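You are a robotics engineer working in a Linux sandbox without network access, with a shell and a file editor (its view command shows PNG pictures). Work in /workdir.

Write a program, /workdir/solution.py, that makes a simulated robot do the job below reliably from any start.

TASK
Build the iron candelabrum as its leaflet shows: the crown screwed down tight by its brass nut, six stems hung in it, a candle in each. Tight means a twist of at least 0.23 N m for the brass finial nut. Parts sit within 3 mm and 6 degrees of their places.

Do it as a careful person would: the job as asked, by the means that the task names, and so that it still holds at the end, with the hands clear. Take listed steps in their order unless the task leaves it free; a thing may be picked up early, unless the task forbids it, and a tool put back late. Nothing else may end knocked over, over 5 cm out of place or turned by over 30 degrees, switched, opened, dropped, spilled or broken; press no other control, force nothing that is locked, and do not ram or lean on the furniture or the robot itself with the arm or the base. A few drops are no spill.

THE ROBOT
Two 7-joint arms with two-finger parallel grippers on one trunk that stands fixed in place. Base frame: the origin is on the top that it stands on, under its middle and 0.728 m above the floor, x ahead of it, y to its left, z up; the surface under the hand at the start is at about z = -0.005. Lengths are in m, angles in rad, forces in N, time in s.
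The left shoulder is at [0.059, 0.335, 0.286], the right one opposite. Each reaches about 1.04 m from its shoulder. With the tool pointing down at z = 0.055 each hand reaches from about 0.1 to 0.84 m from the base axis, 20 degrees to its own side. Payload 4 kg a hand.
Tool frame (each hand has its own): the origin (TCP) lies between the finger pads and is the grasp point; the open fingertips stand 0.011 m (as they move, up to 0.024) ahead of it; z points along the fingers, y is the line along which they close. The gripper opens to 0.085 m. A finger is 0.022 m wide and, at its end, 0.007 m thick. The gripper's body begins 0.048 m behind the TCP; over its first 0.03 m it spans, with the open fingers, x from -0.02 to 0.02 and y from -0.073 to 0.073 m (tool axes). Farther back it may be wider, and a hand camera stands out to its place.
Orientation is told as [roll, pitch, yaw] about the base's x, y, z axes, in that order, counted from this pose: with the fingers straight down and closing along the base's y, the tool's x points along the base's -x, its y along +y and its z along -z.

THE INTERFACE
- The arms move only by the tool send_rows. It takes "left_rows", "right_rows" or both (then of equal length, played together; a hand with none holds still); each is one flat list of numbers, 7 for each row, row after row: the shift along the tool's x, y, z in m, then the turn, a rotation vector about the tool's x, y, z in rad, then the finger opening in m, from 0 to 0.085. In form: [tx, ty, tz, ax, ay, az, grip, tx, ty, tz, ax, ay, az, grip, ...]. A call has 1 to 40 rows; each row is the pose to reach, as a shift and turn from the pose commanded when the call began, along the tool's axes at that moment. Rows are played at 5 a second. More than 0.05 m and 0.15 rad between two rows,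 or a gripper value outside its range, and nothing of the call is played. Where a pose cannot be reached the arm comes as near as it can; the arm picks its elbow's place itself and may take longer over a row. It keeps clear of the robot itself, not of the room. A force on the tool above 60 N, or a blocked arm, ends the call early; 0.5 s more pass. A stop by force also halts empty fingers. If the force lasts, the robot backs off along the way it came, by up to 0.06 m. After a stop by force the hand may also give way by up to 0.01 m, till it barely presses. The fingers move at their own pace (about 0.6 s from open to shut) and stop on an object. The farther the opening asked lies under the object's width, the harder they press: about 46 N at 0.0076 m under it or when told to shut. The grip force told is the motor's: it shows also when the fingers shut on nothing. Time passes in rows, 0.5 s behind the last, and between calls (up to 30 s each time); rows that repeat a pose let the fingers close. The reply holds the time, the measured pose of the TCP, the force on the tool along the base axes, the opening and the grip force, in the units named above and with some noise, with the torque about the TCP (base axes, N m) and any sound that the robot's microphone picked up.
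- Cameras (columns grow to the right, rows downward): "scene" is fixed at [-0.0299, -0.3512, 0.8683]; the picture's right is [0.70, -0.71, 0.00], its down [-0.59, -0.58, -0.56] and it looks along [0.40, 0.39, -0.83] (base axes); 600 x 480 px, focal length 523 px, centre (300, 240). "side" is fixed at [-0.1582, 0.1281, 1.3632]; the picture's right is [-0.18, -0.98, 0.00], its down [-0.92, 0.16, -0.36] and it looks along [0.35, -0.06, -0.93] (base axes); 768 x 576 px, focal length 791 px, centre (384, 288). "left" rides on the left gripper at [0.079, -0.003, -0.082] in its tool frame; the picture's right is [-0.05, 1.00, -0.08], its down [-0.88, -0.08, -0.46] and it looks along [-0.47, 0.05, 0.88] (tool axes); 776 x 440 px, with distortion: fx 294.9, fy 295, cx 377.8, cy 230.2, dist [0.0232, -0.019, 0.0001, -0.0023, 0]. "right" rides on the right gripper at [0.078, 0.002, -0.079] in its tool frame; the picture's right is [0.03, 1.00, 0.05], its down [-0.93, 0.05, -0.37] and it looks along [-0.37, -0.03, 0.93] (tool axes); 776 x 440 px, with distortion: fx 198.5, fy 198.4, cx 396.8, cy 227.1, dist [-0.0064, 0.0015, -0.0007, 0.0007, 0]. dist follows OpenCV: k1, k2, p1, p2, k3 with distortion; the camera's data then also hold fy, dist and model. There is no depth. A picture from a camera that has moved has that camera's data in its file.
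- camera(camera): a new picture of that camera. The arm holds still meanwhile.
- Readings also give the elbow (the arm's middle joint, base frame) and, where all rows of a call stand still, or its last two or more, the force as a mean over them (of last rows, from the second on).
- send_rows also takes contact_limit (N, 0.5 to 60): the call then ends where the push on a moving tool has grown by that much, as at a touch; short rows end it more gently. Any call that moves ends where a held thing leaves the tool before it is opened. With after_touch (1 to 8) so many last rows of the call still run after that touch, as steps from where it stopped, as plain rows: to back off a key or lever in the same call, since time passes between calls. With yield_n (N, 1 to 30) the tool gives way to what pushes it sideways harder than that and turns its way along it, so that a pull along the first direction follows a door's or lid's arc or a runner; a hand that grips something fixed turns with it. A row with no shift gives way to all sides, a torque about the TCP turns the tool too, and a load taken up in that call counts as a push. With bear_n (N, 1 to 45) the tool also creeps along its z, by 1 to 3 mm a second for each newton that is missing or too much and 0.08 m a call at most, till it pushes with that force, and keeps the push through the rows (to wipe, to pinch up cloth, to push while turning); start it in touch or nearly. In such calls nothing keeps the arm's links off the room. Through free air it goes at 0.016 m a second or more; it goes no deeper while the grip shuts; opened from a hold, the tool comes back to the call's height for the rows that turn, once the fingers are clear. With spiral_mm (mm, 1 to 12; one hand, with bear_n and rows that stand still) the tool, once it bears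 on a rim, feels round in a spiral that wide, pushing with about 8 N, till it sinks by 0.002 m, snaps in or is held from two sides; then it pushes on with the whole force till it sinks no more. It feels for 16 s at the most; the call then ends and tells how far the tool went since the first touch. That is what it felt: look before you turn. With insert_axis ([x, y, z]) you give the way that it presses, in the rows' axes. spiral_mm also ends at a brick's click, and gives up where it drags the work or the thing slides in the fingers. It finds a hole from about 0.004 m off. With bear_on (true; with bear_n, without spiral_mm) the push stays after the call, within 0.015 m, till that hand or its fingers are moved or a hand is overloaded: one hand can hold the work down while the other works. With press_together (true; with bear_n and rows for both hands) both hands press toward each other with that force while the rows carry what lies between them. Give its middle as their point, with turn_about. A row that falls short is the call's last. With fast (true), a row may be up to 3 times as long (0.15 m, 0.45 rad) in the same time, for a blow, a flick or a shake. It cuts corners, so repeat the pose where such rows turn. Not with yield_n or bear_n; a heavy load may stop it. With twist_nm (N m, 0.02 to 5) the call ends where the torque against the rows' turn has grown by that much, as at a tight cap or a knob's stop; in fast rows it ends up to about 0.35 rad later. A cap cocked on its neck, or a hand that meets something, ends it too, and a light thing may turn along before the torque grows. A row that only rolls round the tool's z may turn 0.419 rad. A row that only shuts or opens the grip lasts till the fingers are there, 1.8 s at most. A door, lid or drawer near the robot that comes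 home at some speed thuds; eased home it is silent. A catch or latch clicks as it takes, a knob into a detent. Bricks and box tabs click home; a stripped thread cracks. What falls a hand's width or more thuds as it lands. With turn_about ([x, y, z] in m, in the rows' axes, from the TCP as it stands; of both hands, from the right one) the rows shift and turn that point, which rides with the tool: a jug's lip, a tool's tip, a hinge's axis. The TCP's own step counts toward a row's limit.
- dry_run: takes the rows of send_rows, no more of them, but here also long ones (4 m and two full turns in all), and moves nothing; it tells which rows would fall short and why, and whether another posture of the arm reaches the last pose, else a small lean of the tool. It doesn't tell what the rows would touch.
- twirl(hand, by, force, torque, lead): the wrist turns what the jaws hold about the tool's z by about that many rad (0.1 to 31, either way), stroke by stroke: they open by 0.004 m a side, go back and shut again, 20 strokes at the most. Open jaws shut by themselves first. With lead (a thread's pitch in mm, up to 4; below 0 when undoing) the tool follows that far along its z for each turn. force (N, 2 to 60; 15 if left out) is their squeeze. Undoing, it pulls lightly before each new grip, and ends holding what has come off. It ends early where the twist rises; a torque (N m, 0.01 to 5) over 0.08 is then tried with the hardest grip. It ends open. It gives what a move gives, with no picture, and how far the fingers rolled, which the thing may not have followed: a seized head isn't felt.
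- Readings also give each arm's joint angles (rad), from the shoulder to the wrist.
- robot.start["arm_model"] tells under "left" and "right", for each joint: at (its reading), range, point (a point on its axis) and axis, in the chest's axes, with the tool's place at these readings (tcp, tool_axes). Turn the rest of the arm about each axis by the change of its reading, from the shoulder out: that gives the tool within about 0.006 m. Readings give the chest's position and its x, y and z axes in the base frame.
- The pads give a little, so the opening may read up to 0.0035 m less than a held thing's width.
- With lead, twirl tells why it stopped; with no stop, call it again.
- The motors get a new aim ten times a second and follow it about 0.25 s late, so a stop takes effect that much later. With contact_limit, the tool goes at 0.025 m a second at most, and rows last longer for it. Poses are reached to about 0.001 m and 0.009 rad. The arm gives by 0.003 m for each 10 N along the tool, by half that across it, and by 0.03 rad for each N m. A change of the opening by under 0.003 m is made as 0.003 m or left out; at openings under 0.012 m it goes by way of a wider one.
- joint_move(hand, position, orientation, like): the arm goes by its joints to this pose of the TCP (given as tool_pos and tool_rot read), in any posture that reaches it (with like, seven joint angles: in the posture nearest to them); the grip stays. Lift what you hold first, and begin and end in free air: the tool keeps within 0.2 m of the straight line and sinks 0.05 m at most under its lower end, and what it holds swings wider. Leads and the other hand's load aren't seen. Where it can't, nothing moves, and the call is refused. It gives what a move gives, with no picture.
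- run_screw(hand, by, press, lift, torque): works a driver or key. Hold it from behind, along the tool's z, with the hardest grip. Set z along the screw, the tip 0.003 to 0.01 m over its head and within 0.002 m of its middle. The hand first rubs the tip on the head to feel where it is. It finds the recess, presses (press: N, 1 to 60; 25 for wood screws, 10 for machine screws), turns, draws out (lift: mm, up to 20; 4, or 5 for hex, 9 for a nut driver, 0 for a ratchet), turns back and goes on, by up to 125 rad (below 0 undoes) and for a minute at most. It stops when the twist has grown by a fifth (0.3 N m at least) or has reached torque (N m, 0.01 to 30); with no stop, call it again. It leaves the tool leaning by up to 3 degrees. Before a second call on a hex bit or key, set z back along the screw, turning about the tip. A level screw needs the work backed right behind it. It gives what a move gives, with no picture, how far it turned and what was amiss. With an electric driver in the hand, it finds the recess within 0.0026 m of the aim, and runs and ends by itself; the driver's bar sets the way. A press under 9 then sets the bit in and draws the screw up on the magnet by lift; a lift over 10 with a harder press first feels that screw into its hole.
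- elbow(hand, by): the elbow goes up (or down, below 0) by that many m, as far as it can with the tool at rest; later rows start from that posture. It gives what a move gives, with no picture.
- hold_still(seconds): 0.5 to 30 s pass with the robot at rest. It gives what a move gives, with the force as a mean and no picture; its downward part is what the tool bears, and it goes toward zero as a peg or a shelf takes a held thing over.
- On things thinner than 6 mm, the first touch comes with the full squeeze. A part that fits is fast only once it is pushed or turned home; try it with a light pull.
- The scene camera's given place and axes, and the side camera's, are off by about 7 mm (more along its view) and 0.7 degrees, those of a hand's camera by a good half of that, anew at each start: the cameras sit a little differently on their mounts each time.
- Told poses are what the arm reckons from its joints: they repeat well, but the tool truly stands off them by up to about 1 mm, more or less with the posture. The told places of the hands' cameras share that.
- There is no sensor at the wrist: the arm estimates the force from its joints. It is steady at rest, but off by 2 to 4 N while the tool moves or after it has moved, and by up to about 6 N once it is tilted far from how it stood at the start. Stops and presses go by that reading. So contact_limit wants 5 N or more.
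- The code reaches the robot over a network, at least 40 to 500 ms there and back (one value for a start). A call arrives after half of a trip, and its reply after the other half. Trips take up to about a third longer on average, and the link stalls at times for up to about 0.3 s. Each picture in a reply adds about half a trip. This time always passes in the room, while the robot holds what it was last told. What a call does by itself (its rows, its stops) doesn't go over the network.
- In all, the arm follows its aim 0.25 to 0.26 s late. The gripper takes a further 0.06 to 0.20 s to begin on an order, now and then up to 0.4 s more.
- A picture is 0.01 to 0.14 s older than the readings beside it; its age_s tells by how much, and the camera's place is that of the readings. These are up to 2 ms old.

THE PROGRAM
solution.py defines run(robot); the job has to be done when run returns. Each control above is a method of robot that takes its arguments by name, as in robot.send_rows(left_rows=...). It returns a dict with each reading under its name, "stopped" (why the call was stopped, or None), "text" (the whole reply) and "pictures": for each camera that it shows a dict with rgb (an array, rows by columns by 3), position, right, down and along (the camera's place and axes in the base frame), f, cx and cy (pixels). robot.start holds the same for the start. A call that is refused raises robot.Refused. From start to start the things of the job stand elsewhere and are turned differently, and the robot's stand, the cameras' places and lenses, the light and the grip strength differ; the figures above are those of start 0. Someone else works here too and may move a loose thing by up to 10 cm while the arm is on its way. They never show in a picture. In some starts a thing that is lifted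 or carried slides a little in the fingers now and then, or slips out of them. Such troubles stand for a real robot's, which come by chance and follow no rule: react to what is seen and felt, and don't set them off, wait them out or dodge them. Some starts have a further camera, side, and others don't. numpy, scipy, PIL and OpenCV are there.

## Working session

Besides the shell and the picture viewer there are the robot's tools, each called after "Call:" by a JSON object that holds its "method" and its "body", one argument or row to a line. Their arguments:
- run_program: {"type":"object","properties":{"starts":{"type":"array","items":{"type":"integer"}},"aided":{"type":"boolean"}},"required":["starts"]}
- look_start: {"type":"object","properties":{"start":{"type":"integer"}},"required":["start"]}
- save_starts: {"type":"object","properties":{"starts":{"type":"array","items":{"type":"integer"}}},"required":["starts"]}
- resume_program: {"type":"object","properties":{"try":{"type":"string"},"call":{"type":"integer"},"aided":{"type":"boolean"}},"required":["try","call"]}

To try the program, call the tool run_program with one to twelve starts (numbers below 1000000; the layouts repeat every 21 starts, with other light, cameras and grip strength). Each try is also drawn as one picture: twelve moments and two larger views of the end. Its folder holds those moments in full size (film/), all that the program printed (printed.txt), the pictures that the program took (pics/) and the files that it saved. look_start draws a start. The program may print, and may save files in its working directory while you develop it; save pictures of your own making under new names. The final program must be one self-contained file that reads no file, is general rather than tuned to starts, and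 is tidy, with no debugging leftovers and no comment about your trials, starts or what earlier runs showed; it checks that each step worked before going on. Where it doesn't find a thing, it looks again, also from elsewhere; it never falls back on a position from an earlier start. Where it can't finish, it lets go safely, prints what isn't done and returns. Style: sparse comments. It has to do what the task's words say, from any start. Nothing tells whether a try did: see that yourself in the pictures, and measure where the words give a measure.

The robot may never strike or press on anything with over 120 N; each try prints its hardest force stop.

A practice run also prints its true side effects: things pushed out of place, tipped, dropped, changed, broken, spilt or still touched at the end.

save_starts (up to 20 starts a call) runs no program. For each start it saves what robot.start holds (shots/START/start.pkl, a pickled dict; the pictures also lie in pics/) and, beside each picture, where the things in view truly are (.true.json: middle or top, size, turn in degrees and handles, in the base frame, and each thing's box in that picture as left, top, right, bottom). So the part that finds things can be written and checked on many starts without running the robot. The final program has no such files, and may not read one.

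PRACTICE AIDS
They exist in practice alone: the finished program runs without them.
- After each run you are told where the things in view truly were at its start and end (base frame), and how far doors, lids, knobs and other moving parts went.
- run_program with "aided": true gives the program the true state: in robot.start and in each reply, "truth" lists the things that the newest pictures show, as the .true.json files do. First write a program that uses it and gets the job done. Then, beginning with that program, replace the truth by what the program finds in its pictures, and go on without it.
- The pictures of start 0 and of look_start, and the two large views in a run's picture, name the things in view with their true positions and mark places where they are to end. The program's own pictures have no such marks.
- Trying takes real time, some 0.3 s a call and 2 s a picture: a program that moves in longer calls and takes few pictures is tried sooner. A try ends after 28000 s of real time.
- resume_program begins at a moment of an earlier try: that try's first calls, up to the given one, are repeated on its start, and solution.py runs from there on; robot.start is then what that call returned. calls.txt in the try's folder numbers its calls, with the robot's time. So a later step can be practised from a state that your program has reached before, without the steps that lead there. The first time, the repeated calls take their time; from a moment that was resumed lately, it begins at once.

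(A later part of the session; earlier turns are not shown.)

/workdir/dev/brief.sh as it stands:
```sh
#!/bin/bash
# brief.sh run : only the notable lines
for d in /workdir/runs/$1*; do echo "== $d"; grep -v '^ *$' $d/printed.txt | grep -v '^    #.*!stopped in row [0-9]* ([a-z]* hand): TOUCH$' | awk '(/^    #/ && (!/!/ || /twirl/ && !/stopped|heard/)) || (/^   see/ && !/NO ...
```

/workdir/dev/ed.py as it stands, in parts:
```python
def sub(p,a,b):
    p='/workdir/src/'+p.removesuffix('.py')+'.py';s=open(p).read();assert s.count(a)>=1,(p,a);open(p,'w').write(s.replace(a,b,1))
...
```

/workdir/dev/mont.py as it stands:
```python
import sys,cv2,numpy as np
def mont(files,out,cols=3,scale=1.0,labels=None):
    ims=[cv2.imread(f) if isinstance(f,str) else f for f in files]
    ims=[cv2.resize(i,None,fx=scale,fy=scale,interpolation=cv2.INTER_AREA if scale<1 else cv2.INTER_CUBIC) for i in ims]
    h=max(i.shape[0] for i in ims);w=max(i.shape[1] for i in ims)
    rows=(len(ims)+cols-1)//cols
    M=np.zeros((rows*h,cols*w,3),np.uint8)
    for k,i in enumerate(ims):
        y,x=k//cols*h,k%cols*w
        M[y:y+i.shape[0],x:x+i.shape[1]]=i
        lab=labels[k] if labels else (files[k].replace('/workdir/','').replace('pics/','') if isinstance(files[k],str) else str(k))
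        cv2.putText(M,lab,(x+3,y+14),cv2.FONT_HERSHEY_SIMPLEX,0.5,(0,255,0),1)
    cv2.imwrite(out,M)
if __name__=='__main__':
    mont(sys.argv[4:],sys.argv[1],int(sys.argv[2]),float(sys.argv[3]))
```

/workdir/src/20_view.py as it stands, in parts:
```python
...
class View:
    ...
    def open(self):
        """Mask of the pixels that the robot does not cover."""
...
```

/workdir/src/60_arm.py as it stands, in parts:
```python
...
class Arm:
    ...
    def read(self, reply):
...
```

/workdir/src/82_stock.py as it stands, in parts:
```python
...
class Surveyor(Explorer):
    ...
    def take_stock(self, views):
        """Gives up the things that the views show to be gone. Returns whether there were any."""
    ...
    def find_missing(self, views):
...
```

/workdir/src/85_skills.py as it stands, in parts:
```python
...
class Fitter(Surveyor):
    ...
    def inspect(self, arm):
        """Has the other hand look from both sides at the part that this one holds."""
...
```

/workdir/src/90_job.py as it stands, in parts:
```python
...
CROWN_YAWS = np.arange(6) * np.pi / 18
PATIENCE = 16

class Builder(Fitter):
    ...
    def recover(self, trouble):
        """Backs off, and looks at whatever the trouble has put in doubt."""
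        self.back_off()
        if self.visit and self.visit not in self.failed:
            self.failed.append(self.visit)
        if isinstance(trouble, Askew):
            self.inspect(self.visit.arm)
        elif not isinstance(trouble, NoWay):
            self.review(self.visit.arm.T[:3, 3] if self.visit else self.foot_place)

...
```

```bash
cd /workdir && cat dev/ed.py dev/mock.py dev/smoke.sh dev/mk.sh dev/odd.sh && cat dev/log.py
```

```text
def sub(p,a,b):
    p='/workdir/src/'+p.removesuffix('.py')+'.py';s=open(p).read();assert s.count(a)>=1,(p,a);open(p,'w').write(s.replace(a,b,1))
def cut(p,a,b,new=''):
    "replace from marker a up to (not including) marker b; b None = to the end"
    p='/workdir/src/'+p.removesuffix('.py')+'.py';s=open(p).read();i=s.index(a);j=len(s) if b is None else s.index(b,i);open(p,'w').write(s[:i]+new+s[j:])
"""mock.py runfolder [call]: plays the planner against a perfect robot (no vision)."""
import sys,os,pickle,re,time
sys.path.insert(0,'/workdir'); os.chdir('/tmp')
import numpy as np, solution as S
from solution import *
folder='/workdir/runs/'+sys.argv[1]; start=int(re.search(r'start(\d+)',folder).group(1))
st=pickle.load(open(folder+'/states.pkl','rb'))[0]; call=int(sys.argv[2]) if len(sys.argv)>2 else min(st)
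class R:
    class Refused(Exception): pass
    def __init__(s):
        s.start=pickle.load(open('/workdir/shots/0/start.pkl','rb')); s.t=0; s.r=dict(s.start)
    def out(s,a,q,stopped=None):
        T=a.chain.forward(q)[0]
        s.r.update({a.name+'_tool_pos':T[:3,3],a.name+'_tool_rot':as_angles(T),a.name+'_joint angles':q,'stopped':stopped,'text':''}); return dict(s.r)
    def joint_move(s,hand,position,orientation,like):
        a=B.arms[hand=='right']; s.t+=abs(a.q-like).max()/.33+1; return s.out(a,np.array(like))
    def camera(s,camera):
        a=B.arms[camera=='right']; T=a.T@a.lens
        return dict(pictures={camera:dict(s.start['pictures'][camera],position=T[:3,3],right=T[:3,0],down=T[:3,1],along=T[:3,2])})
    def twirl(s,hand,**k):
        a=B.arms[hand=='right']; s.t+=240; s.r[hand+'_gripper_width']=.045; return s.out(a,a.chain.solve(shifted(a.T,-EZ*.009),a.q),'the twist at the wrist rose to the torque asked for')
    def send_rows(s,left_rows=None,right_rows=None,**k):
        a=B.arms[left_rows is None]; rows=np.reshape(left_rows or right_rows,(-1,7)); q=a.q; s.t+=len(rows)*.2+.8
        assert len(rows)<=40; d=np.diff(np.vstack([np.zeros(7),rows]),axis=0); assert norm(d[:,:3]).max()<=.05 and norm(d[:,3:6]).max()<=(.419 if abs(d[:,:5]).max()<1e-6 else .15),d
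        if k.get('contact_limit') in (5,6): rows[:,:3]*=1-(.006 if k['contact_limit']==6 else .008)/norm(rows[-1,:3])
        for r in rows:
            q2=a.chain.solve(a.T@pose(rot(r[3:6]),r[:3]),q)
            if q2 is None or a.chain.margin(q2).min()<0: print('   !!! row unreachable'); break
            q=q2
        g=rows[-1,6]; w=a.width if a.load else B.visit.grip.width if B.visit else 0
        s.r[a.name+'_gripper_width']=max(g,w)
        return s.out(a,q,'touch' if k.get('contact_limit') in (5,6) else None)
SMOKE=os.environ.get('SMOKE'); r=R(); B=Builder(S._Robot(r) if SMOKE else r); d=S._restore(B,folder,call)
for a,x in zip(B.arms,d['arms']): r.r[a.name+'_gripper_width']=a.empty_width+.002 if a.load else a.grip; a.read(r.out(a,x[6]))
if SMOKE:
    f0=S.fit
    def f(g,*a,**k): f0(g,*a,**k); return Thing(g.shape,g.T,g.size,.7)
    S.fit=f; c0=Fitter.check_load; n=[0]
    def c(s,a):
        n[0]+=1
        if n[0]==3: raise Askew('test')
        if n[0]==7: raise Trouble('test')
        return c0(s,a)
    Fitter.check_load=c
else: Explorer.snap=lambda *a:None; Surveyor.confirm=lambda *a,**k:True; Fitter.check_load=lambda s,a,*x,**k:None; Surveyor.review=lambda s,*a,**k:print(' REVIEW')
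Fitter.is_down=lambda *a:True
if os.environ.get('PRE'): exec(os.environ['PRE'])
B.work(); print('UNDONE',B.undone(),'t%.0f cpu%.0f'%(r.t,time.process_time()))
#!/bin/bash
cd /workdir; dev/mk.sh && OMP_NUM_THREADS=1 SMOKE=1 python dev/mock.py 014_start2 > /tmp/smoke.txt 2>&1; tail -${1:-4} /tmp/smoke.txt | cut -c1-160; python -m pyflakes solution.py 2>/dev/null | head
#!/bin/bash
# mk.sh [folder call] : development build
cd /workdir; cat src/*.py dev/log.py > solution.py
if [ -n "$1" ]; then echo "RESUME = ('/workdir/runs/$1', $2)" >> solution.py; else echo "RESUME = None" >> solution.py; fi
python -c "import solution"
#!/bin/bash
# odd.sh run [width]: only the unusual lines
/workdir/dev/brief.sh $1 ${2:-140} | grep -v "^ INSERT.*cost [0-5]\.\|^STEP\|^ GRASP.*cost [0-5]\.\|^ FOUND $\|^ FOUND missing \[\]\|^     [a-z]* \[.*missing \['nut', 'stem\|^ FOUND missing \['nut', 'stem\|twirl\|spiral_mm\|^ STEADY True" | uniq -c | sed 's/^ *1 //'


# ======================================================== development logging
import time as _t, pickle as _p, sys as _s, traceback as _tb
cv2.setNumThreads(1)
_N = [0, 0]
_SH = {k.name: k for k in COUNTS}
Shape.__reduce__ = lambda s: (str, (s.name,))
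def _mm(v): return '[' + ' '.join('%.1f' % (1000 * x) for x in v) + ']'
class _Robot:
    def __init__(s, r): s.r, s.start, s.Refused, s.t = r, r.start, r.Refused, r.start['t']
    def __getattr__(s, n):
        def call(**k):
            _N[0] += 1
            try: x = getattr(s.r, n)(**k)
            except s.Refused as e:
                _N[0] -= 1; print('  REFUSED', n, e, {a: np.round(b, 3).tolist() if a != 'hand' else b for a, b in k.items() if 'rows' not in a}); raise
            if n == 'camera': _N[1] += 1; s.truth = x.get('truth'); return x
            s.t = x.get('t', s.t)
            h = k.get('hand') or ('left' if 'left_rows' in k else 'right')
            extra = [l[:150].replace('the force on the tool changed by as much as was asked', 'TOUCH').split('; the commanded')[0] for l in x['text'].split('\n') if l and not l.startswith(('t:', 'stops so far', 'left_', 'right_', 'chest', 'left joints', 'right joints'))]
            print('    #%d' % _N[0], n[:5], h[0], 't%.0f' % s.t, _mm(x[h + '_tool_pos']), 'F', np.round(x[h + '_ft_force'], 0), 'w%.1f' % (1000 * x[h + '_gripper_width']),
                  *['%s=%s' % (a, b) for a, b in k.items() if a in ('contact_limit', 'bear_n', 'spiral_mm')], *['!' + e for e in extra])
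            return x
        return call
def _wrap(cls, name, before=None, after=None):
    f = getattr(cls, name)
    def g(s, *a, **k):
        b = before(s, *a, **k) if before else None
        r = f(s, *a, **k)
        if after: after(s, r, b, *a, **k)
        return r
    setattr(cls, name, g)
_fit0, _last = fit, []
def fit(*a, **k):
    r = _fit0(*a, **k); _last.append(r); del _last[:-12]; return r
def _th(t): return '%s %s t%.1f' % (t.shape.name, _mm(t.at(0)), np.degrees(np.arccos(np.clip(t.axis[2], -1, 1))))
def _true(s, t):
    L = [x for x in (getattr(s.robot, '__dict__', {}).get('truth') or []) if t.shape.name in x['name'].split()[-2:] and not (t.shape is CANDLE and 'stem' in x['name'])]
    if not L: return ''
    c = t.at(t.shape.points[:, 2].max() / 2); x = min(L, key=lambda x: norm(x['centre'] - c)); return ' TRUE %s t%s' % (_mm(x['centre'] - c), x['tilt'])
_wrap(Surveyor, 'confirm', lambda s, t, *a, **k: t.at(0), lambda s, r, b, t, v, *a, **k: print('   see', _th(t), 'moved', _mm(_last[-1].at(0) - b), 'm%.2f' % _last[-1].match, 'n%d' % len(v), 'yaw%.1f' % np.degrees(np.arctan2(t.T[1, 0], t.T[0, 0])) * (t.shape is CROWN) if r else 'NOT SEEN', _true(s, t)))
_wrap(Fitter, 'check_load', lambda s, a: a.load, lambda s, r, b, a: print('   held', _th(a.held), 'slid', _mm(a.load.at(0) - b.at(0)), 'm', *['%.2f' % f.match for f in _last[-3:]], _true(s, a.held)))
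_wrap(Fitter, 'inspect', lambda s, a: a.load, lambda s, r, b, a: print(' INSPECTED', _th(a.held), 'slid', _mm(a.load.at(0) - b.at(0)), 'm', *['%.2f' % f.match for f in _last[-3:]], _true(s, a.held)))
_wrap(Builder, 'recover', lambda s, t: isinstance(t, Askew) and print('  askew', _th(s.visit.arm.held), 'm', *['%.2f' % f.match for f in _last[-4:]], _true(s, s.visit.arm.held)))
def _v(v): return '%s cost %.1f lean %d w%.0f/%.0f way %s' % (v.arm.name, v.cost, np.degrees(lean(v.tool)), 1e3 * v.grip.width, 1e3 * v.opening, _mm(v.loaded[0]))
_wrap(Fitter, 'grasp', lambda s, v, *a, **k: print(' GRASP', _th(v.site.thing), _v(v)))
_wrap(Fitter, 'insert', lambda s, a, *_: print(' INSERT', _th(s.visit.site.thing), _v(s.visit)), lambda s, r, b, a, *_: print('   inserted, off', _mm(a.held.at(0) - r.at(0))))
_wrap(Fitter, 'lay', lambda s, a, *_: print(' LAY', _th(s.visit.site.thing), _v(s.visit)))
_wrap(Surveyor, 'find', lambda s, *a: list(s.bench.things), lambda s, r, b, *a: print(' FOUND', *['\n     %s m%.2f' % (_th(t), t.match) for t in s.bench.things if t not in b], 'missing', [k.name for k in s.missing()], 'hints', [_mm(h) for h in r]))
_wrap(Fitter, 'steady', None, lambda s, r, b, *a: print(' STEADY', bool(r)))
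_route0 = plan_route
def plan_route(arm, goal, obstacles, hazard, rng):
    t0 = _t.process_time(); r = _route0(arm, goal, obstacles, hazard, rng); T, P, _ = arm.chain.forward(along_route(r, .025))
    b = np.concatenate([placed(T, arm.hand()), arm_balls(P)], 1); h, g = hazard(b), obstacles.room(b); L = abs(np.diff(r, axis=0)).max(1).sum()
    if h.max() > max(h[0], h[-1]) + 1 or g.min() < min(g[0], g[-1], .012) - .003 or L > 6 or _t.process_time() - t0 > 3 or h.max() > 4:
        print(' ROUTE %s legs %d len %.1f hazard %.1f/%.1f/%.1f gap %.0f/%.0f/%.0f cpu %.1f' % (arm.name, len(r) - 1, L, h[0], h.max(), h[-1], 1e3 * g[0], 1e3 * g.min(), 1e3 * g[-1], _t.process_time() - t0))
    return r
_wrap(Arm, 'jump', None, lambda s, r, b, q: abs(q - s.q).max() > .15 and print(' POSTURE off by', np.round(s.q - q, 2)))
_views = []
def _keep(s, v, b, arm, *_):
    c = copy.copy(v); c.rgb = c._open = None; c.mount = arm.name; _views.append((_N[0], c.__dict__, s.robot.truth, arm.load and (arm.load.shape.name, arm.held.T)))
_wrap(Explorer, 'snap', None, _keep)
def _state(s):
    b = s.bench
    if not hasattr(s, '_saved'):
        s._saved = 1; _p.dump(dict(surface=b.surface.astype(np.float32), clutter=b.clutter, unseen=b.unseen), open('map.pkl', 'wb'))
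    own = {k: v for k, v in s.__dict__.items() if isinstance(v, (bool, int, float, np.ndarray)) and k != '_saved'}
    _states[_N[0]] = dict(things=[(t.shape.name, t.T, t.size) for t in b.things], bench=dict(outside=b.outside, table=b.table, wall=b.wall, size=b.size), own=own,
        arms=[(a.mount.__dict__, s.rest[a], a.lens, a.grip, a.load and (a.load.shape.name, a.load.T, a.load.size), a.empty_width, a.q, a.T) for a in s.arms])
    _p.dump((_states, _views), open('states.pkl', 'wb'))
    print('STEP at call', _N[0], 't%.0f cpu%.0f' % (s.robot.t, _t.process_time()), [len(b.mounted(k)) for k in SEATS])
_states = {}
_wrap(Builder, 'step', _state)
def _restore(s, folder, call):
    d = _p.load(open(folder + '/states.pkl', 'rb'))[0][call]
    s.bench.__dict__.update(_p.load(open(folder + '/map.pkl', 'rb')), **d['bench']); s.__dict__.update(d['own'])
    s.bench.things = [Thing(_SH[n], T, z) for n, T, z in d['things']]
    if 'outside' not in d['bench']:
        now, s.bench.things = s.bench.things, [Thing(_SH[n], T, z) for n, T, z in next(iter(_p.load(open(folder + '/states.pkl', 'rb'))[0].values()))['things']]; s.bench.fence([a.chain.shoulder for a in s.arms]); s.bench.things = []; [s.bench.add(t) for t in now]
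    for a, (m, rest, a.lens, a.grip, load, a.empty_width, *_) in zip(s.arms, d['arms']):
        a.mount.__dict__.update(m); s.rest[a] = rest; a.load = load and Thing(_SH[load[0]], *load[1:])
    _N[0] = call
    return d
_run = run
def run(robot):
    r = _Robot(robot)
    if RESUME:
        r.start = dict(r.start, pictures={h: robot.camera(camera=h)['pictures'][h] for h in ('left', 'right')})
        def build(s): _restore(s, *RESUME); _N[0] += 2; s.work()
        Builder.build = build
    try: _run(r)
    except Exception: print('CRASH', _tb.format_exc())
    _p.dump((_states, _views), open('states.pkl', 'wb'))
    print('END t%.0f cpu%.0f calls %d pics %d' % (r.t, _t.process_time(), *_N))
    print('\n' * 0 + ' ' * 4000)
```

```bash
cd /workdir && cat src/15_hand.py src/30_shape.py src/35_parts.py
```

```text
# ---------------------------------------------------------------- shape of the robot

def fingertip(opening):
    """How far the fingertips stand ahead of the TCP."""
    return np.sqrt(0.0575 ** 2 - (opening / 2 - 0.0057) ** 2) - 0.033


def knuckle(opening):
    drive = 0.8 * (1 - opening / WIDE) - 0.13
    return 0.0306 + 0.0318 * np.cos(drive), -0.0835 + 0.0318 * np.sin(drive)


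def finger_blocks(opening):
    """The links of both fingers, each as the eight corners of a block in the tool frame."""
    w, tip, (ky, kz) = opening / 2, fingertip(opening), knuckle(opening)
    outlines = [
        (0.011, [(w, tip), (w + 0.0075, tip), (w, tip - 0.038), (w + 0.0075, tip - 0.038)]),
        (0.008, [(w + 0.006, tip - 0.005), (w + 0.009, tip - 0.005), (w + 0.006, tip - 0.036), (w + 0.017, tip - 0.036)]),
        (0.014, [(w + 0.002, tip - 0.037), (w + 0.018, tip - 0.035), (w + 0.002, tip - 0.052), (w + 0.032, tip - 0.048)]),
        (0.0198, [(w + 0.001, tip - 0.038), (w + 0.014, tip - 0.041), (0.006, -0.074), (0.022, -0.081)]),
        (0.0198, [(w + 0.018, tip - 0.046), (w + 0.032, tip - 0.045), (ky - 0.008, kz), (ky + 0.008, kz)])]
    return [np.array([(sx * x, sy * y, z) for sx in (-1, 1) for y, z in corners])
            for x, corners in outlines for sy in (-1, 1)]


def block(low, high):
    return np.array([(x, y, z) for x in (low[0], high[0]) for z in (low[2], high[2]) for y in (low[1], high[1])])


def skin(corners, step):
    """Points on the faces of an eight-cornered block."""
    c = corners.reshape(2, 2, 2, 3)
    weights = []
    for k in range(3):
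        t = np.linspace(0, 1, int(np.ceil(norm(np.diff(c, axis=k)).max() / step)) + 1)
        weights.append(np.stack([1 - t, t], 1))
    grid = np.einsum('ia,jb,kc,abcd->ijkd', *weights, c)
    outer = np.ones(grid.shape[:3], bool)
    outer[1:-1, 1:-1, 1:-1] = False
    return grid[outer]


PALM = block((-0.03, -0.04, -0.095), (0.03, 0.04, -0.064))


def beads(a, b, radius):
    """Balls (x, y, z, radius) that fill a rod."""
    centres = np.linspace(a, b, int(np.ceil(norm(np.subtract(b, a)) / min(1.2 * radius, 0.03))) + 1)
    return np.c_[centres, np.full(len(centres), radius)]


def placed(T, balls):
    centres = balls[..., :3] @ np.swapaxes(T[..., :3, :3], -1, -2) + T[..., None, :3, 3]
    return np.concatenate([centres, np.broadcast_to(balls[..., 3:], centres.shape[:-1] + (1,))], -1)


@functools.lru_cache(64)
def hand_balls(opening):
    w, tip = opening / 2, fingertip(opening)
    half = [beads((x, w + 0.004, tip - 0.004), (x, w + 0.004, tip - 0.032), 0.004) for x in (-0.007, 0, 0.007)]
    half += [[(x, w + y, tip, 0) for x in (-0.011, 0.011) for y in (0, 0.007)],
             beads((0, w + 0.007, tip - 0.018), (0, w + 0.010, tip - 0.034), 0.007)]
    for x in (-0.01, 0.01):
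        half += [beads((x, w + 0.010, tip - 0.044), (x, 0.014, -0.078), 0.0105),
                 beads((x, w + 0.022, tip - 0.050), (x, *knuckle(opening)), 0.0105)]
    half = np.vstack(half + [[(0, 0.016, -0.092, 0.03)]])
    return np.vstack([half, half * (1, -1, 1, 1), beads((0, 0, -0.12), (0, 0, -0.31), 0.047), CAMERA_BALLS])


CAMERA_BALLS = np.array([(0.083, 0, -0.096, 0.025), (0.055, 0, -0.11, 0.022),
                         (0.058, 0.025, -0.158, 0.025), (0.058, -0.025, -0.158, 0.025)])
MAST_BALLS = np.vstack([beads((0, 0, 0), (0, 0, 0.08), 0.05), beads((0.055, 0, 0.105), (-0.09, 0, 0.115), 0.038),
                        beads((-0.02, 0, 0.15), (-0.166, 0, 0.736), 0.025), beads((-0.166, 0, 0.736), (-0.18, 0, 0.93), 0.05),
                        beads((-0.1, -0.07, 0.83), (-0.1, 0.07, 0.83), 0.065)])
BALL_SKIN = unit([v for v in itertools.product((-1, 0, 1), repeat=3) if any(v)])


def arm_balls(places):
    """Balls along the upper arm (the first eight) and the forearm, from the places of the joints."""
    shares = np.linspace(0.38, 1, 8)[:, None], np.linspace(0.125, 1, 8)[:, None]
    centres = np.concatenate([places[..., None, j, :] * (1 - s) + places[..., None, j + 2, :] * s
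                              for j, s in zip((1, 3), shares)], -2)
    radii = np.array([0.05] * 5 + [0.065] * 4 + [0.05] * 7)[:, None]
    return np.concatenate([centres, np.broadcast_to(radii, centres.shape[:-1] + (1,))], -1)


# ---------------------------------------------------------------- shapes of the parts

class Lathe:
    """A solid of revolution; its profile runs from the bottom outward, up and inward, as (radius, height) in mm."""

    def __init__(self, profile, at=(0, 0, 0)):
        self.profile, self.at = np.array(profile, float) / 1000, np.array(at, float)
        self.a, self.b = self.profile[:-1], self.profile[1:]
        self.run = unit(self.b - self.a)
        self.out = np.c_[self.run[:, 1], -self.run[:, 0]]
        low, high = self.profile[:, 1].min(), self.profile[:, 1].max()
        self.middle = self.at + EZ * (low + high) / 2
        self.bound = norm(self.profile - (0, (low + high) / 2)).max()
        self._stations = {}

    def stations(self, step):
        if step not in self._stations:
            ring = [(i, 2 * np.pi * (k + 0.37) / n) for i, (r, _) in enumerate(self.a) if r > 0
                    for n in [int(2 * np.pi * r / step) + 1] for k in range(n)]
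            line = [(i, (k + 0.5) / n) for i, length in enumerate(norm(self.b - self.a)) if abs(self.out[i, 0]) > 0.05
                    for n in [round(length / step)] for k in range(n)]
            (i, angle), (j, share) = np.reshape(ring, (-1, 2)).T, np.reshape(line, (-1, 2)).T
            i, j, radial = i.astype(int), j.astype(int), heading(angle)
            points, before, after = (radial * v[:, :1] + EZ * v[:, 1:] for v in (self.a[i], self.out[i - 1], self.out[i]))
            convex = np.sum(self.run[i - 1] * self.out[i], 1) > 0
            self._stations[step] = (points, np.cross(EZ, radial), before, after, convex, j,
                                    self.a[j] + share[:, None] * (self.b - self.a)[j])
        return self._stations[step]

    def edges(self, eye, step):
        """Points, tangents and outward directions (zero on a crease) of the edges seen from eye."""
        eye = eye - self.at
        points, tangents, before, after, convex, j, spot = self.stations(step)
        front = [np.sum(n * (eye - points), 1) > 0 for n in (before, after)]
        rim = (front[0] != front[1]) & convex
        keep = rim | (front[0] & front[1] & (np.sum(before * after, 1) < 0.8))
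        out = self.out[j]
        cosine = (spot[:, 0] - out[:, 1] * (eye[2] - spot[:, 1]) / out[:, 0]) / max(np.hypot(eye[0], eye[1]), 1e-6)
        on = np.tile(np.flatnonzero((abs(cosine) < 1) & (out[:, 0] > 0)), 2)
        radial = heading(np.arctan2(eye[1], eye[0]) + np.arccos(cosine[on]) * np.repeat([-1, 1], len(on) // 2))
        flank = [radial * v[:, :1] + EZ * v[:, 1:] for v in (spot[on], self.run[j[on]], out[on])]
        return (np.vstack([points[keep], flank[0]]) + self.at, np.vstack([tangents[keep], flank[1]]),
                np.vstack([(unit(before + after) * rim[:, None])[keep], flank[2]]))

    def hides(self, points, eye):
        hidden = np.zeros(len(points), bool)
        d, p = unit(eye - points), points - self.middle
        near = np.sum(p * p, 1) - np.minimum(np.sum(p * d, 1), 0) ** 2 < (self.bound + 1e-4) ** 2
        if not near.any():
            return hidden
        (px, py, pz), (dx, dy, dz) = (points[near] - self.at).T[:, :, None], d[near].T[:, :, None]
        nr, nz = self.out.T
        level, slope = np.sum(self.out * self.a, 1) - nz * pz, -nz * dz
        a = nr ** 2 * (dx * dx + dy * dy) - slope ** 2 + 1e-12
        b = nr ** 2 * (px * dx + py * dy) - level * slope
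        gap = b * b - a * (nr ** 2 * (px * px + py * py) - level ** 2)
        t = (-b + np.sqrt(np.maximum(gap, 0)) * np.array([-1, 1])[:, None, None]) / a
        r, z = np.hypot(px + t * dx, py + t * dy) - self.a[:, 0], pz + t * dz - self.a[:, 1]
        along = r * self.run[:, 0] + z * self.run[:, 1]
        hidden[near] = ((t > 0.001) & (abs(r * nr + z * nz) < 1e-6) & (along > 0)
                        & (along < norm(self.b - self.a))).any(axis=(0, 2))
        return hidden

    def surface(self, step):
        rings = np.vstack([np.linspace(a, b, int(norm(b - a) / step) + 1, endpoint=False) for a, b in zip(self.a, self.b)])
        return self.at + np.vstack([r * heading(np.linspace(0, 2 * np.pi, int(2 * np.pi * r / step) + 1, endpoint=False))
                                    + z * EZ for r, z in rings])


class Bar:
    """A box between two corners (mm), turned about z."""

    def __init__(self, low, high, yaw=0.0):
        self.low, self.high, self.R = np.array(low) / 1000, np.array(high) / 1000, rot(EZ * yaw)
        self._stations = {}

    def edges(self, eye, step):
        if step not in self._stations:
            rows, half, axes = [], (self.high - self.low) / 2, np.eye(3)
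            for k, s, t in itertools.product(range(3), (-1, 1), (-1, 1)):
                m, n, count = s * axes[k - 1], t * axes[k - 2], round(2 * half[k] / step)
                rows += [(self.low + half * (1 + m + n + axes[k] * ((2 * i + 1) / count - 1)), axes[k], m, n)
                         for i in range(count)]
            self._stations[step] = np.moveaxis(np.reshape(rows, (-1, 4, 3)) @ self.R.T, 1, 0)
        points, tangents, before, after = self._stations[step]
        front = [np.sum(n * (eye - points), 1) > 0 for n in (before, after)]
        keep = front[0] | front[1]
        return points[keep], tangents[keep], (unit(before + after) * (front[0] != front[1])[:, None])[keep]

    def hides(self, points, eye):
        p, d = points @ self.R, unit(eye - points) @ self.R + 1e-12
        a, b = (self.low - p) / d, (self.high - p) / d
        return np.maximum(np.minimum(a, b).max(axis=1), 0) + 0.0005 < np.maximum(a, b).min(axis=1)

    def surface(self, step):
        return skin(block(self.low, self.high), step) @ self.R.T


class Shape:
    """Above the height 'showing' it stands out of its seat; 'gloss' is the share of its width that reflections may hide."""

    def __init__(self, name, solids, step, showing=0.005, gloss=0.0):
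        self.name, self.solids, self.step, self.showing, self.gloss = name, solids, step, showing, gloss
        self.points = np.vstack([s.surface(0.004) for s in solids])
        across, heights = self.points[:, :2], self.points[:, 2]
        core = np.c_[unit(across) * np.maximum(norm(across) - 0.0045, 0)[:, None], np.clip(heights, 0.0045, heights.max() - 0.0045)]
        self.core = voxels(core, 3 * step)

    def hides(self, points, eye):
        return np.any([s.hides(points, eye) for s in self.solids], axis=0)

    def edges(self, eye, step):
        points, tangents, outward = (np.vstack(v) for v in zip(*(s.edges(eye, step) for s in self.solids)))
        keep = ~self.hides(points, eye)
        return points[keep], tangents[keep], outward[keep]


@dataclass(eq=False)
class Thing:
    shape: Shape
    T: np.ndarray
    size: float
    match: float = 0.0

    @property
    def axis(self):
        return self.T[:3, 2]

    def at(self, height):
        return self.T[:3, 3] + self.axis * height * self.size

    def moved(self, T):
        return Thing(self.shape, T, self.size, self.match)

    def local(self, points):
        return (points - self.T[:3, 3]) @ self.T[:3, :3] / self.size

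    def points(self):
        return carry(self.T, self.shape.points * self.size)

    def balls(self):
        return np.c_[carry(self.T, self.shape.core * self.size), np.full(len(self.shape.core), 0.0035)]

    def is_at(self, other, within=0.006):
        return self.shape is other.shape and norm(self.at(0.03) - other.at(0.03)) < within and self.axis @ other.axis > 0.85

    def hides(self, points, eye):
        return self.shape.hides(self.local(points), self.local(eye))

    def edges(self, view, others=(), thin=1):
        """Its edges in a view: places, unit normals in the picture (outward on the outline), outline flags."""
        points, tangents, outward = self.shape.edges(self.local(view.eye), self.shape.step * thin)
        points, R = carry(self.T, points * self.size), self.T[:3, :3]
        keep = np.ones(len(points), bool)
        for other in others:
            keep &= ~other.hides(points, view.eye)
        points, tangents, outward = points[keep], tangents[keep] @ R.T, outward[keep] @ R.T
        here, on, off = view.project(np.stack([points, points + 1e-4 * tangents, points + 1e-4 * outward]))
        normals = unit(on - here)[:, ::-1] * (1, -1)
        normals[np.sum(normals * (off - here), 1) < 0] *= -1
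        return points, normals, outward.any(axis=1)


def arc(radius, height, start, end, count):
    return [(radius * np.cos(a), height + radius * np.sin(a)) for a in np.radians(np.linspace(start, end, count))]


def tube(inner, outer, height, at=(0, 0, 0)):
    return Lathe([(inner, 0), (outer, 0), (outer, height), (inner, height), (inner, 0)], at)


# Nominal measures of the kit; one size factor, found in the pictures, scales them all.
COLLAR_TOP, STUD_TOP = 0.1204, 0.1458
HUB_TOP, EYE_TOP, RING_TOP, RING_RADIUS = 0.0113, 0.0154, 0.0268, 0.0740
NUT_START, NUT_TRAVEL, PITCH = 0.0058, 0.0083, 0.00125
STEM_SEAT, CUP_FLOOR, CUP_TOP = 0.0776, 0.0897, 0.111
RACK_TOP, STRIP_TOP, STRIP_FLOOR = 0.092, 0.0233, 0.0057
EYES = 0.1111 * heading(np.arange(6) * np.pi / 3)
RACK_HOLES = np.array([(0.0696 * i, 0.0348 * j, RACK_TOP) for i in (-1, 0, 1) for j in (-1, 1)])
STRIP_HOLES = np.array([(0.0483 * (i - 2.5), 0, STRIP_FLOOR) for i in range(6)])

FOOT = Shape('foot', [Lathe([(0, 0), (72.2, 0), (72.2, 10), (19.5, 24.5), (8.95, 36.4), *arc(14.5, 72.8, -51, 51, 6),
                             (8.95, 111.4), (17.3, 116.5), (17.3, 120.4), (3.7, 120.4), (3.7, 145.8), (0, 145.8)])], 0.003)
CROWN = Shape('crown', [tube(72.3, 76.5, 26.8), tube(4.26, 17.35, 11.3)] + [tube(6.37, 10.03, 15.4, at) for at in EYES]
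              + [Bar((17, -2.25, 0), (101.5, 2.25, 6.4), k * np.pi / 3) for k in range(6)], 0.005)
NUT = Shape('nut', [Lathe([(0, 0), (11.4, 0), (11.4, 3.5), (15.4, 3.5), (15.4, 17.2), (5.6, 21.8), (8.9, 28.2),
                           (8.9, 31.2), (1, 45), (0, 45)])], 0.002, gloss=0.015)
STEM = Shape('stem', [Lathe([(0, 0), *arc(4.9, 4.9, -60, 50, 4), (5.75, 60.2), (5.75, 77.6), (9.9, 77.6), (9.9, 82.3),
                             (25.9, 87.7), (25.9, 89.9), (12.65, 89.7), (12.65, 111), (10.03, 111), (10.03, 89.7),
                             (0, 89.7)])], 0.0025, 0.08)
CANDLE = Shape('candle', [Lathe([(0, 0), (9.65, 0), (9.65, 83), (1.2, 91.5), (0, 91.5)])], 0.002, gloss=0.06)
RACK = Shape('rack', [Bar((-106.2, -59.8, 79), (106.2, 59.8, 92)), Bar((-106.2, -59.8, 0), (-93.1, 59.8, 79.6)),
                      Bar((93.1, -59.8, 0), (106.2, 59.8, 79.6))], 0.008)
STRIP = Shape('strip', [Bar((-144.9, -21.2, 0), (144.9, 21.2, 23.3))], 0.008)

COUNTS = {FOOT: 1, CROWN: 1, RACK: 1, STRIP: 1, NUT: 1, STEM: 6, CANDLE: 6}
# What carries each part and where: in the kit, and in the finished candelabrum.
HOLES = {STEM: (RACK, RACK_HOLES - EZ * STEM_SEAT), CANDLE: (STRIP, STRIP_HOLES)}
SEATS = {CROWN: (FOOT, [EZ * COLLAR_TOP]), NUT: (CROWN, [EZ * (HUB_TOP + NUT_TRAVEL)]),
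         STEM: (CROWN, EYES + EZ * (EYE_TOP - STEM_SEAT)), CANDLE: (STEM, [EZ * CUP_FLOOR])}
# How far each part goes down from where it first meets its seat.
ENTRY = {CROWN: STUD_TOP - COLLAR_TOP, NUT: NUT_START, STEM: STEM_SEAT, CANDLE: CUP_TOP - CUP_FLOOR}
```

```bash
cd /workdir && python - <<'E'
exec(open('dev/ed.py').read())
sub('90_job','''            self.inspect(self.visit.arm)
''','''            views = self.inspect(self.visit.arm)
            if self.take_stock(views):
                self.find_missing(views)
''')
sub('90_job','PATIENCE = 16','PATIENCE = 24')
E
dev/smoke.sh; (OMP_NUM_THREADS=1 timeout 400 python dev/mock.py 021_start10 > /tmp/m10.txt 2>&1; grep -v "^    #" /tmp/m10.txt | cut -c1-130 | tail -50)
```

```text
   see candle [222.2 -135.2 133.3] t0.0 moved [0.2 1.0 0.5] m0.13 n4  
 FOUND missing [] hints []
STEP at call 426 t0 cpu38 [1, 1, 6, 6]
UNDONE [] t1470 cpu38
STEP at call 49 t0 cpu0 [0, 0, 0, 0]
 GRASP crown [471.2 403.4 -4.2] t0.0 left cost 1.6 lean 0 w3/21 way [0.0 0.0 110.0]
 INSERT crown [279.0 85.7 116.4] t0.0 left cost 2.7 lean 0 w3/21 way [0.0 0.0 29.4]
Traceback (most recent call last):
  File "/workdir/dev/mock.py", line 48, in <module>
    B.work(); print('UNDONE',B.undone(),'t%.0f cpu%.0f'%(r.t,time.process_time()))
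    ~~~~~~^^
  File "/workdir/solution.py", line 2328, in work
    if self.step():
       ~~~~~~~~~^^
  File "/workdir/solution.py", line 2396, in g
    r = f(s, *a, **k)
  File "/workdir/solution.py", line 2291, in step
    if bench.free_seats(shape) and bench.loose(shape) and self.mount(shape):
                                                          ~~~~~~~~~~^^^^^^^
  File "/workdir/solution.py", line 2236, in mount
    return self.move(*min(options, key=lambda option: option[0])[1:])
           ~~~~~~~~~^^^^^^^^^^^^^^^^^^^^^^^^^^^^^^^^^^^^^^^^^^^^^^^^^
  File "/workdir/solution.py", line 2215, in move
    self.put(visit.arm, goals)
    ~~~~~~~~^^^^^^^^^^^^^^^^^^
  File "/workdir/solution.py", line 1968, in put
    self.let_go(arm, self.insert(arm, visit.site) if visit.site.carrier else self.lay(arm, visit.site.thing), visit)
                     ~~~~~~~~~~~^^^^^^^^^^^^^^^^^
  File "/workdir/solution.py", line 2396, in g
    r = f(s, *a, **k)
  File "/workdir/solution.py", line 2010, in insert
    if in_sight(carrier, view, self.bench.things + [arm.held]) > (0.3 if carrier.shape is CROWN else 0.05):
       ~~~~~~~~^^^^^^^^^^^^^^^^^^^^^^^^^^^^^^^^^^^^^^^^^^^^^^^
  File "/workdir/solution.py", line 886, in in_sight
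    seen = view.sees(view.project(points))
           ^^^^^^^^^
AttributeError: 'NoneType' object has no attribute 'sees'
```

```bash
cd /workdir && sed -i 's/^else: Explorer.snap=lambda \*a:None;/else: S.in_sight=lambda *a:1; Explorer.snap=lambda *a:None;/' dev/mock.py && (OMP_NUM_THREADS=1 timeout 400 python dev/mock.py 021_start10 > /tmp/m10.txt 2>&1; grep -v "^    #\|inserted\|^STEP" /tmp/m10.txt | cut -c1-110 | tail -50) ; dev/odd.sh 021_start18 150 | head -50; grep STEP runs/021_start18/printed.txt | tail -25 | uniq | head -20
```

```text
 GRASP crown [471.2 403.4 -4.2] t0.0 left cost 1.6 lean 0 w3/21 way [0.0 0.0 110.0]
 INSERT crown [279.0 85.7 116.4] t0.0 left cost 2.7 lean 0 w3/21 way [0.0 0.0 29.4]
 GRASP nut [269.6 281.2 10.0] t90.8 right cost 2.1 lean 0 w31/49 way [0.0 0.0 110.0]
 LAY nut [294.0 325.7 11.2] t90.0 right cost 6.3 lean 9 w31/49 way [0.0 0.0 60.0]
 GRASP nut [294.0 325.7 11.2] t90.0 left cost 2.7 lean 45 w31/42 way [0.0 0.0 110.0]
 INSERT nut [279.0 85.7 136.1] t0.0 left cost 3.7 lean 45 w31/49 way [0.0 -0.0 9.8]
 GRASP nut [279.0 85.7 136.1] t0.0 right cost 2.2 lean 0 w31/49 way [-0.0 0.0 9.8]
 GRASP stem [209.4 -97.3 10.2] t0.1 right cost 1.1 lean 15 w25/43 way [-0.1 0.2 81.7]
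 INSERT stem [207.5 0.4 54.1] t0.0 right cost 1.1 lean 15 w25/43 way [0.0 -0.0 81.7]
 GRASP stem [160.8 -147.3 10.2] t0.2 left cost 2.2 lean 0 w25/43 way [-0.1 0.3 81.7]
 INSERT stem [317.1 -18.9 54.1] t0.0 left cost 1.2 lean 0 w25/43 way [0.0 -0.0 81.7]
 GRASP stem [210.6 -195.7 10.2] t0.1 left cost 1.0 lean 0 w25/43 way [0.1 0.1 81.7]
 INSERT stem [388.6 66.4 54.1] t0.0 left cost 1.4 lean 0 w25/43 way [0.0 -0.0 81.7]
 GRASP stem [161.6 -245.6 10.2] t0.2 left cost 1.4 lean 15 w25/43 way [0.3 0.0 81.7]
 INSERT stem [169.4 105.0 54.1] t0.0 left cost 4.0 lean 15 w25/43 way [0.0 -0.0 81.7]
 GRASP stem [258.9 -182.9 0.1] t76.1 left cost 1.6 lean 1 w25/43 way [9.7 -7.1 3.0]
 INSERT stem [241.0 190.3 54.1] t0.0 left cost 7.5 lean 74 w25/43 way [0.0 -0.0 81.7]
 GRASP stem [6.8 -181.6 -1.4] t75.9 left cost 3.0 lean 14 w5/15 way [0.0 0.0 110.0]
 LAY stem [454.0 207.1 -0.6] t75.6 left cost 4.3 lean 17 w5/23 way [0.0 0.0 60.0]
 GRASP stem [454.0 207.1 -0.6] t75.6 left cost 0.9 lean 30 w25/43 way [0.0 0.0 110.0]
 INSERT stem [350.6 171.0 54.1] t0.0 left cost 6.5 lean 44 w25/43 way [0.0 -0.0 81.7]
 GRASP candle [154.2 14.6 1.3] t0.3 left cost 2.4 lean 15 w19/31 way [-0.1 -0.1 25.3]
 INSERT candle [207.5 0.4 144.0] t0.0 left cost 0.5 lean 15 w19/37 way [-0.0 0.0 25.3]
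 GRASP candle [120.3 -20.2 1.3] t0.3 left cost 3.1 lean 0 w19/31 way [0.0 0.1 25.3]
 INSERT candle [317.1 -18.9 144.0] t0.0 left cost 0.5 lean 0 w19/37 way [0.0 -0.0 25.3]
 GRASP candle [86.2 -54.9 1.0] t0.0 left cost 1.8 lean 15 w19/35 way [0.0 0.0 25.3]
 INSERT candle [169.4 105.0 144.0] t0.0 left cost 0.7 lean 14 w19/37 way [-0.0 -0.0 25.3]
 GRASP candle [52.3 -89.8 1.2] t0.2 left cost 1.6 lean 0 w19/37 way [-0.1 0.1 25.3]
 INSERT candle [388.6 66.4 144.0] t0.0 left cost 0.8 lean 0 w19/37 way [0.0 -0.0 25.3]
 GRASP candle [18.8 -124.1 1.4] t0.4 left cost 0.8 lean 0 w19/37 way [-0.2 -0.1 25.3]
 INSERT candle [350.6 171.0 144.0] t0.0 left cost 1.1 lean 0 w19/37 way [0.0 -0.0 25.3]
 GRASP candle [-15.5 -159.2 1.8] t0.6 left cost 0.6 lean 0 w19/37 way [0.2 0.1 25.3]
 INSERT candle [241.0 190.3 144.0] t0.0 left cost 1.4 lean 0 w19/37 way [0.0 -0.0 25.3]
 REVIEW
UNDONE [] t1428 cpu32
== /workdir/runs/021_start18
     candle [316.0 -317.0 0.1] t0.7 m0.56 missing [] hints []
    #56 send_ r t136 [316.3 148.3 61.6] F [ 3. -1.  0.] w0.0 contact_limit=15 !stopped in row 9 (right hand): the held thing left the tool
the crown slipped out of the right hand
     crown [258.1 112.5 -5.5] t0.0 m0.65 missing [] hints []
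 LAY nut [248.4 50.6 9.4] t90.0 right cost 6.1 lean 6 w29/47 way [0.0 0.0 60.0]
    #231 joint r t655 [632.0 -391.9 184.2] F [ 2.  1. -1.] w0.0 !stopped (right hand): the held thing left the tool
the stem slipped out of the right hand
     stem [654.3 -270.2 -3.7] t75.6 m0.46 missing [] hints []
 INSERT stem [451.0 -75.0 50.4] t0.0 right cost 6.3 lean 45 w24/42 way [-0.0 0.0 78.1]
Not done: 1 x stem not in place; 1 x candle not in place
END t980 cpu101 calls 390 pics 113
STEP at call 47 t99 cpu32 [0, 0, 0, 0]
STEP at call 68 t164 cpu41 [0, 0, 0, 0]
STEP at call 86 t203 cpu47 [1, 0, 0, 0]
STEP at call 102 t238 cpu51 [1, 0, 0, 0]
STEP at call 120 t272 cpu52 [1, 1, 0, 0]
STEP at call 145 t494 cpu53 [1, 1, 0, 0]
STEP at call 166 t532 cpu55 [1, 1, 1, 0]
STEP at call 185 t565 cpu57 [1, 1, 2, 0]
STEP at call 204 t600 cpu60 [1, 1, 3, 0]
STEP at call 222 t635 cpu63 [1, 1, 4, 0]
STEP at call 244 t680 cpu68 [1, 1, 4, 0]
STEP at call 262 t720 cpu71 [1, 1, 5, 0]
STEP at call 290 t781 cpu76 [1, 1, 5, 1]
STEP at call 309 t816 cpu80 [1, 1, 5, 2]
STEP at call 329 t853 cpu85 [1, 1, 5, 3]
STEP at call 353 t904 cpu89 [1, 1, 5, 4]
STEP at call 375 t947 cpu93 [1, 1, 5, 5]
STEP at call 390 t980 cpu98 [1, 1, 5, 5]
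```

```bash
cd /workdir && ls runs/021_start18 runs/021_start18/film; cat dev/load.py; sed -n '/#225/,/#246/p' runs/021_start18/printed.txt | cut -c1-150 | head -60
```

```text
runs/021_start18:
calls.txt
film
film.png
map.pkl
pics
printed.txt
solution.py
states.pkl

runs/021_start18/film:
00_0s.png
01_32s.png
02_61s.png
03_99s.png
04_153s.png
05_194s.png
06_230s.png
07_334s.png
08_517s.png
09_641s.png
10_800s.png
11_980s.png
import sys,json,glob,os,pickle,time
import numpy as np,cv2
np.set_printoptions(precision=4,suppress=True,linewidth=200)
sys.path.insert(0,'/workdir/dev')
from mont import mont
for _f in sorted(glob.glob('/workdir/src/*.py')): exec(compile(open(_f).read(),_f,'exec'))
def pics(d): return [f for f in sorted(glob.glob(d+'/pics/*.png'),key=lambda f:int(f.split('/')[-1].split('_')[0])) if '/000_' not in f]
def bright(v,g=.7): return (255*(v.rgb[:,:,::-1]/255.)**g).astype(np.uint8).copy()
def survey(s,cal=True):
    d=[x for x in sorted(glob.glob(f'/workdir/runs/*_start{s}')) if os.path.exists(x+'/raw.pkl')][-1]
    raw=pickle.load(open(d+'/raw.pkl','rb'));M={'left':Mount(),'right':Mount()};V=[];T=[]
    for f,(h,p,args,tr) in zip(pics(d),raw):
        V.append(View(dict(p,rgb=cv2.imread(f)[:,:,::-1]),M[h],*args));V[-1].name=h
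        for t in tr or []:
            if not any(t['name']==o['name'] and norm(np.subtract(t['centre'],o['centre']))<.005 for o in T): T.append(t)
    if not cal: return V,T
    if not os.path.exists(d+'/cal.pkl'):
        calibrate(V);pickle.dump(({h:m.fix for h,m in M.items()},0,0),open(d+'/cal.pkl','wb'))
    fx,S,P=pickle.load(open(d+'/cal.pkl','rb'))
    for h in M: M[h].fix=fx[h]
    for v in V: v.refresh()
    if not os.path.exists(d+'/pts.pkl'): pickle.dump(surfaces([Depth(a,b) for a,b in stereo_pairs(V)]),open(d+'/pts.pkl','wb'))
    C=pickle.load(open(d+'/pts.pkl','rb'))
    return V,T,table_height(C),C
ALL=[10,4,7,17,12,22,15,6,19,14]
def scene(s):
    V,T,tz,C=survey(s);d=[x for x in sorted(glob.glob(f'/workdir/runs/*_start{s}')) if os.path.exists(x+'/raw.pkl')][-1]
    if not os.path.exists(d+'/big.pkl'):
        F=find_big(FOOT,V,*AREA,tz,np.arange(.88,1.13,.03));B=[F]+[find_big(k,V,*AREA,tz,[F.size]) for k in(CROWN,RACK,STRIP)]
        pickle.dump([(b.T,b.size,b.match) for b in B],open(d+'/big.pkl','wb'))
    return V,T,tz,C,[Thing(k,*x) for k,x in zip((FOOT,CROWN,RACK,STRIP),pickle.load(open(d+'/big.pkl','rb')))]
def draw(v,things,k=3,pad=25,g=.6,others=()):
    P=np.vstack([v.project(t.points()) for t in things]);a=np.clip(P.min(0)-pad,0,np.array(v.size)-9).astype(int);b=np.clip(P.max(0)+pad,9,v.size).astype(int)
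    im=cv2.resize(bright(v,g)[a[1]:b[1],a[0]:b[0]],None,fx=k,fy=k,interpolation=cv2.INTER_CUBIC)
    for t in things:
        p,n,o=t.edges(v,[x for x in list(things)+list(others) if x is not t])
        for q,oo in zip((v.project(p)-a+.5)*k,o): cv2.circle(im,(int(q[0]),int(q[1])),1,(0,255,0) if oo else (255,100,0),-1)
    return im
SH={k.name:k for k in COUNTS}
class Run:
    def __init__(s,name):
        s.d='/workdir/runs/'+name; s.states,s.raw=pickle.load(open(s.d+'/states.pkl','rb'))[:2]; s.files=pics(s.d)
        s.M={h:Mount() for h in('left','right')}
        if s.states:
            for h,a in zip(s.M,s.states[min(s.states)]['arms']): s.M[h].__dict__.update(a[0])
        s.files=s.files[len(s.files)-len(s.raw):]; s.calls=[r[0] for r in s.raw]
    def view(s,call):
        k=s.calls.index(call); v=View.__new__(View); v.__dict__.update(s.raw[k][1]); v.name=v.mount; v.mount=s.M[v.mount]
        v.rgb=np.ascontiguousarray(cv2.imread(s.files[k])[:,:,::-1]); v.refresh(); v.truth=s.raw[k][2] if len(s.raw[k])>2 else None; v.call=call; return v
    def views(s,a,b): return [s.view(c) for c in s.calls if a<=c<=b]
    def bench(s,call):
        d=s.states[max(c for c in s.states if c<=call)]; b=Bench(); b.__dict__.update(pickle.load(open(s.d+'/map.pkl','rb')),**d['bench'])
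        b.things=[Thing(SH[n],T,z) for n,T,z in d['things']]; return b
```

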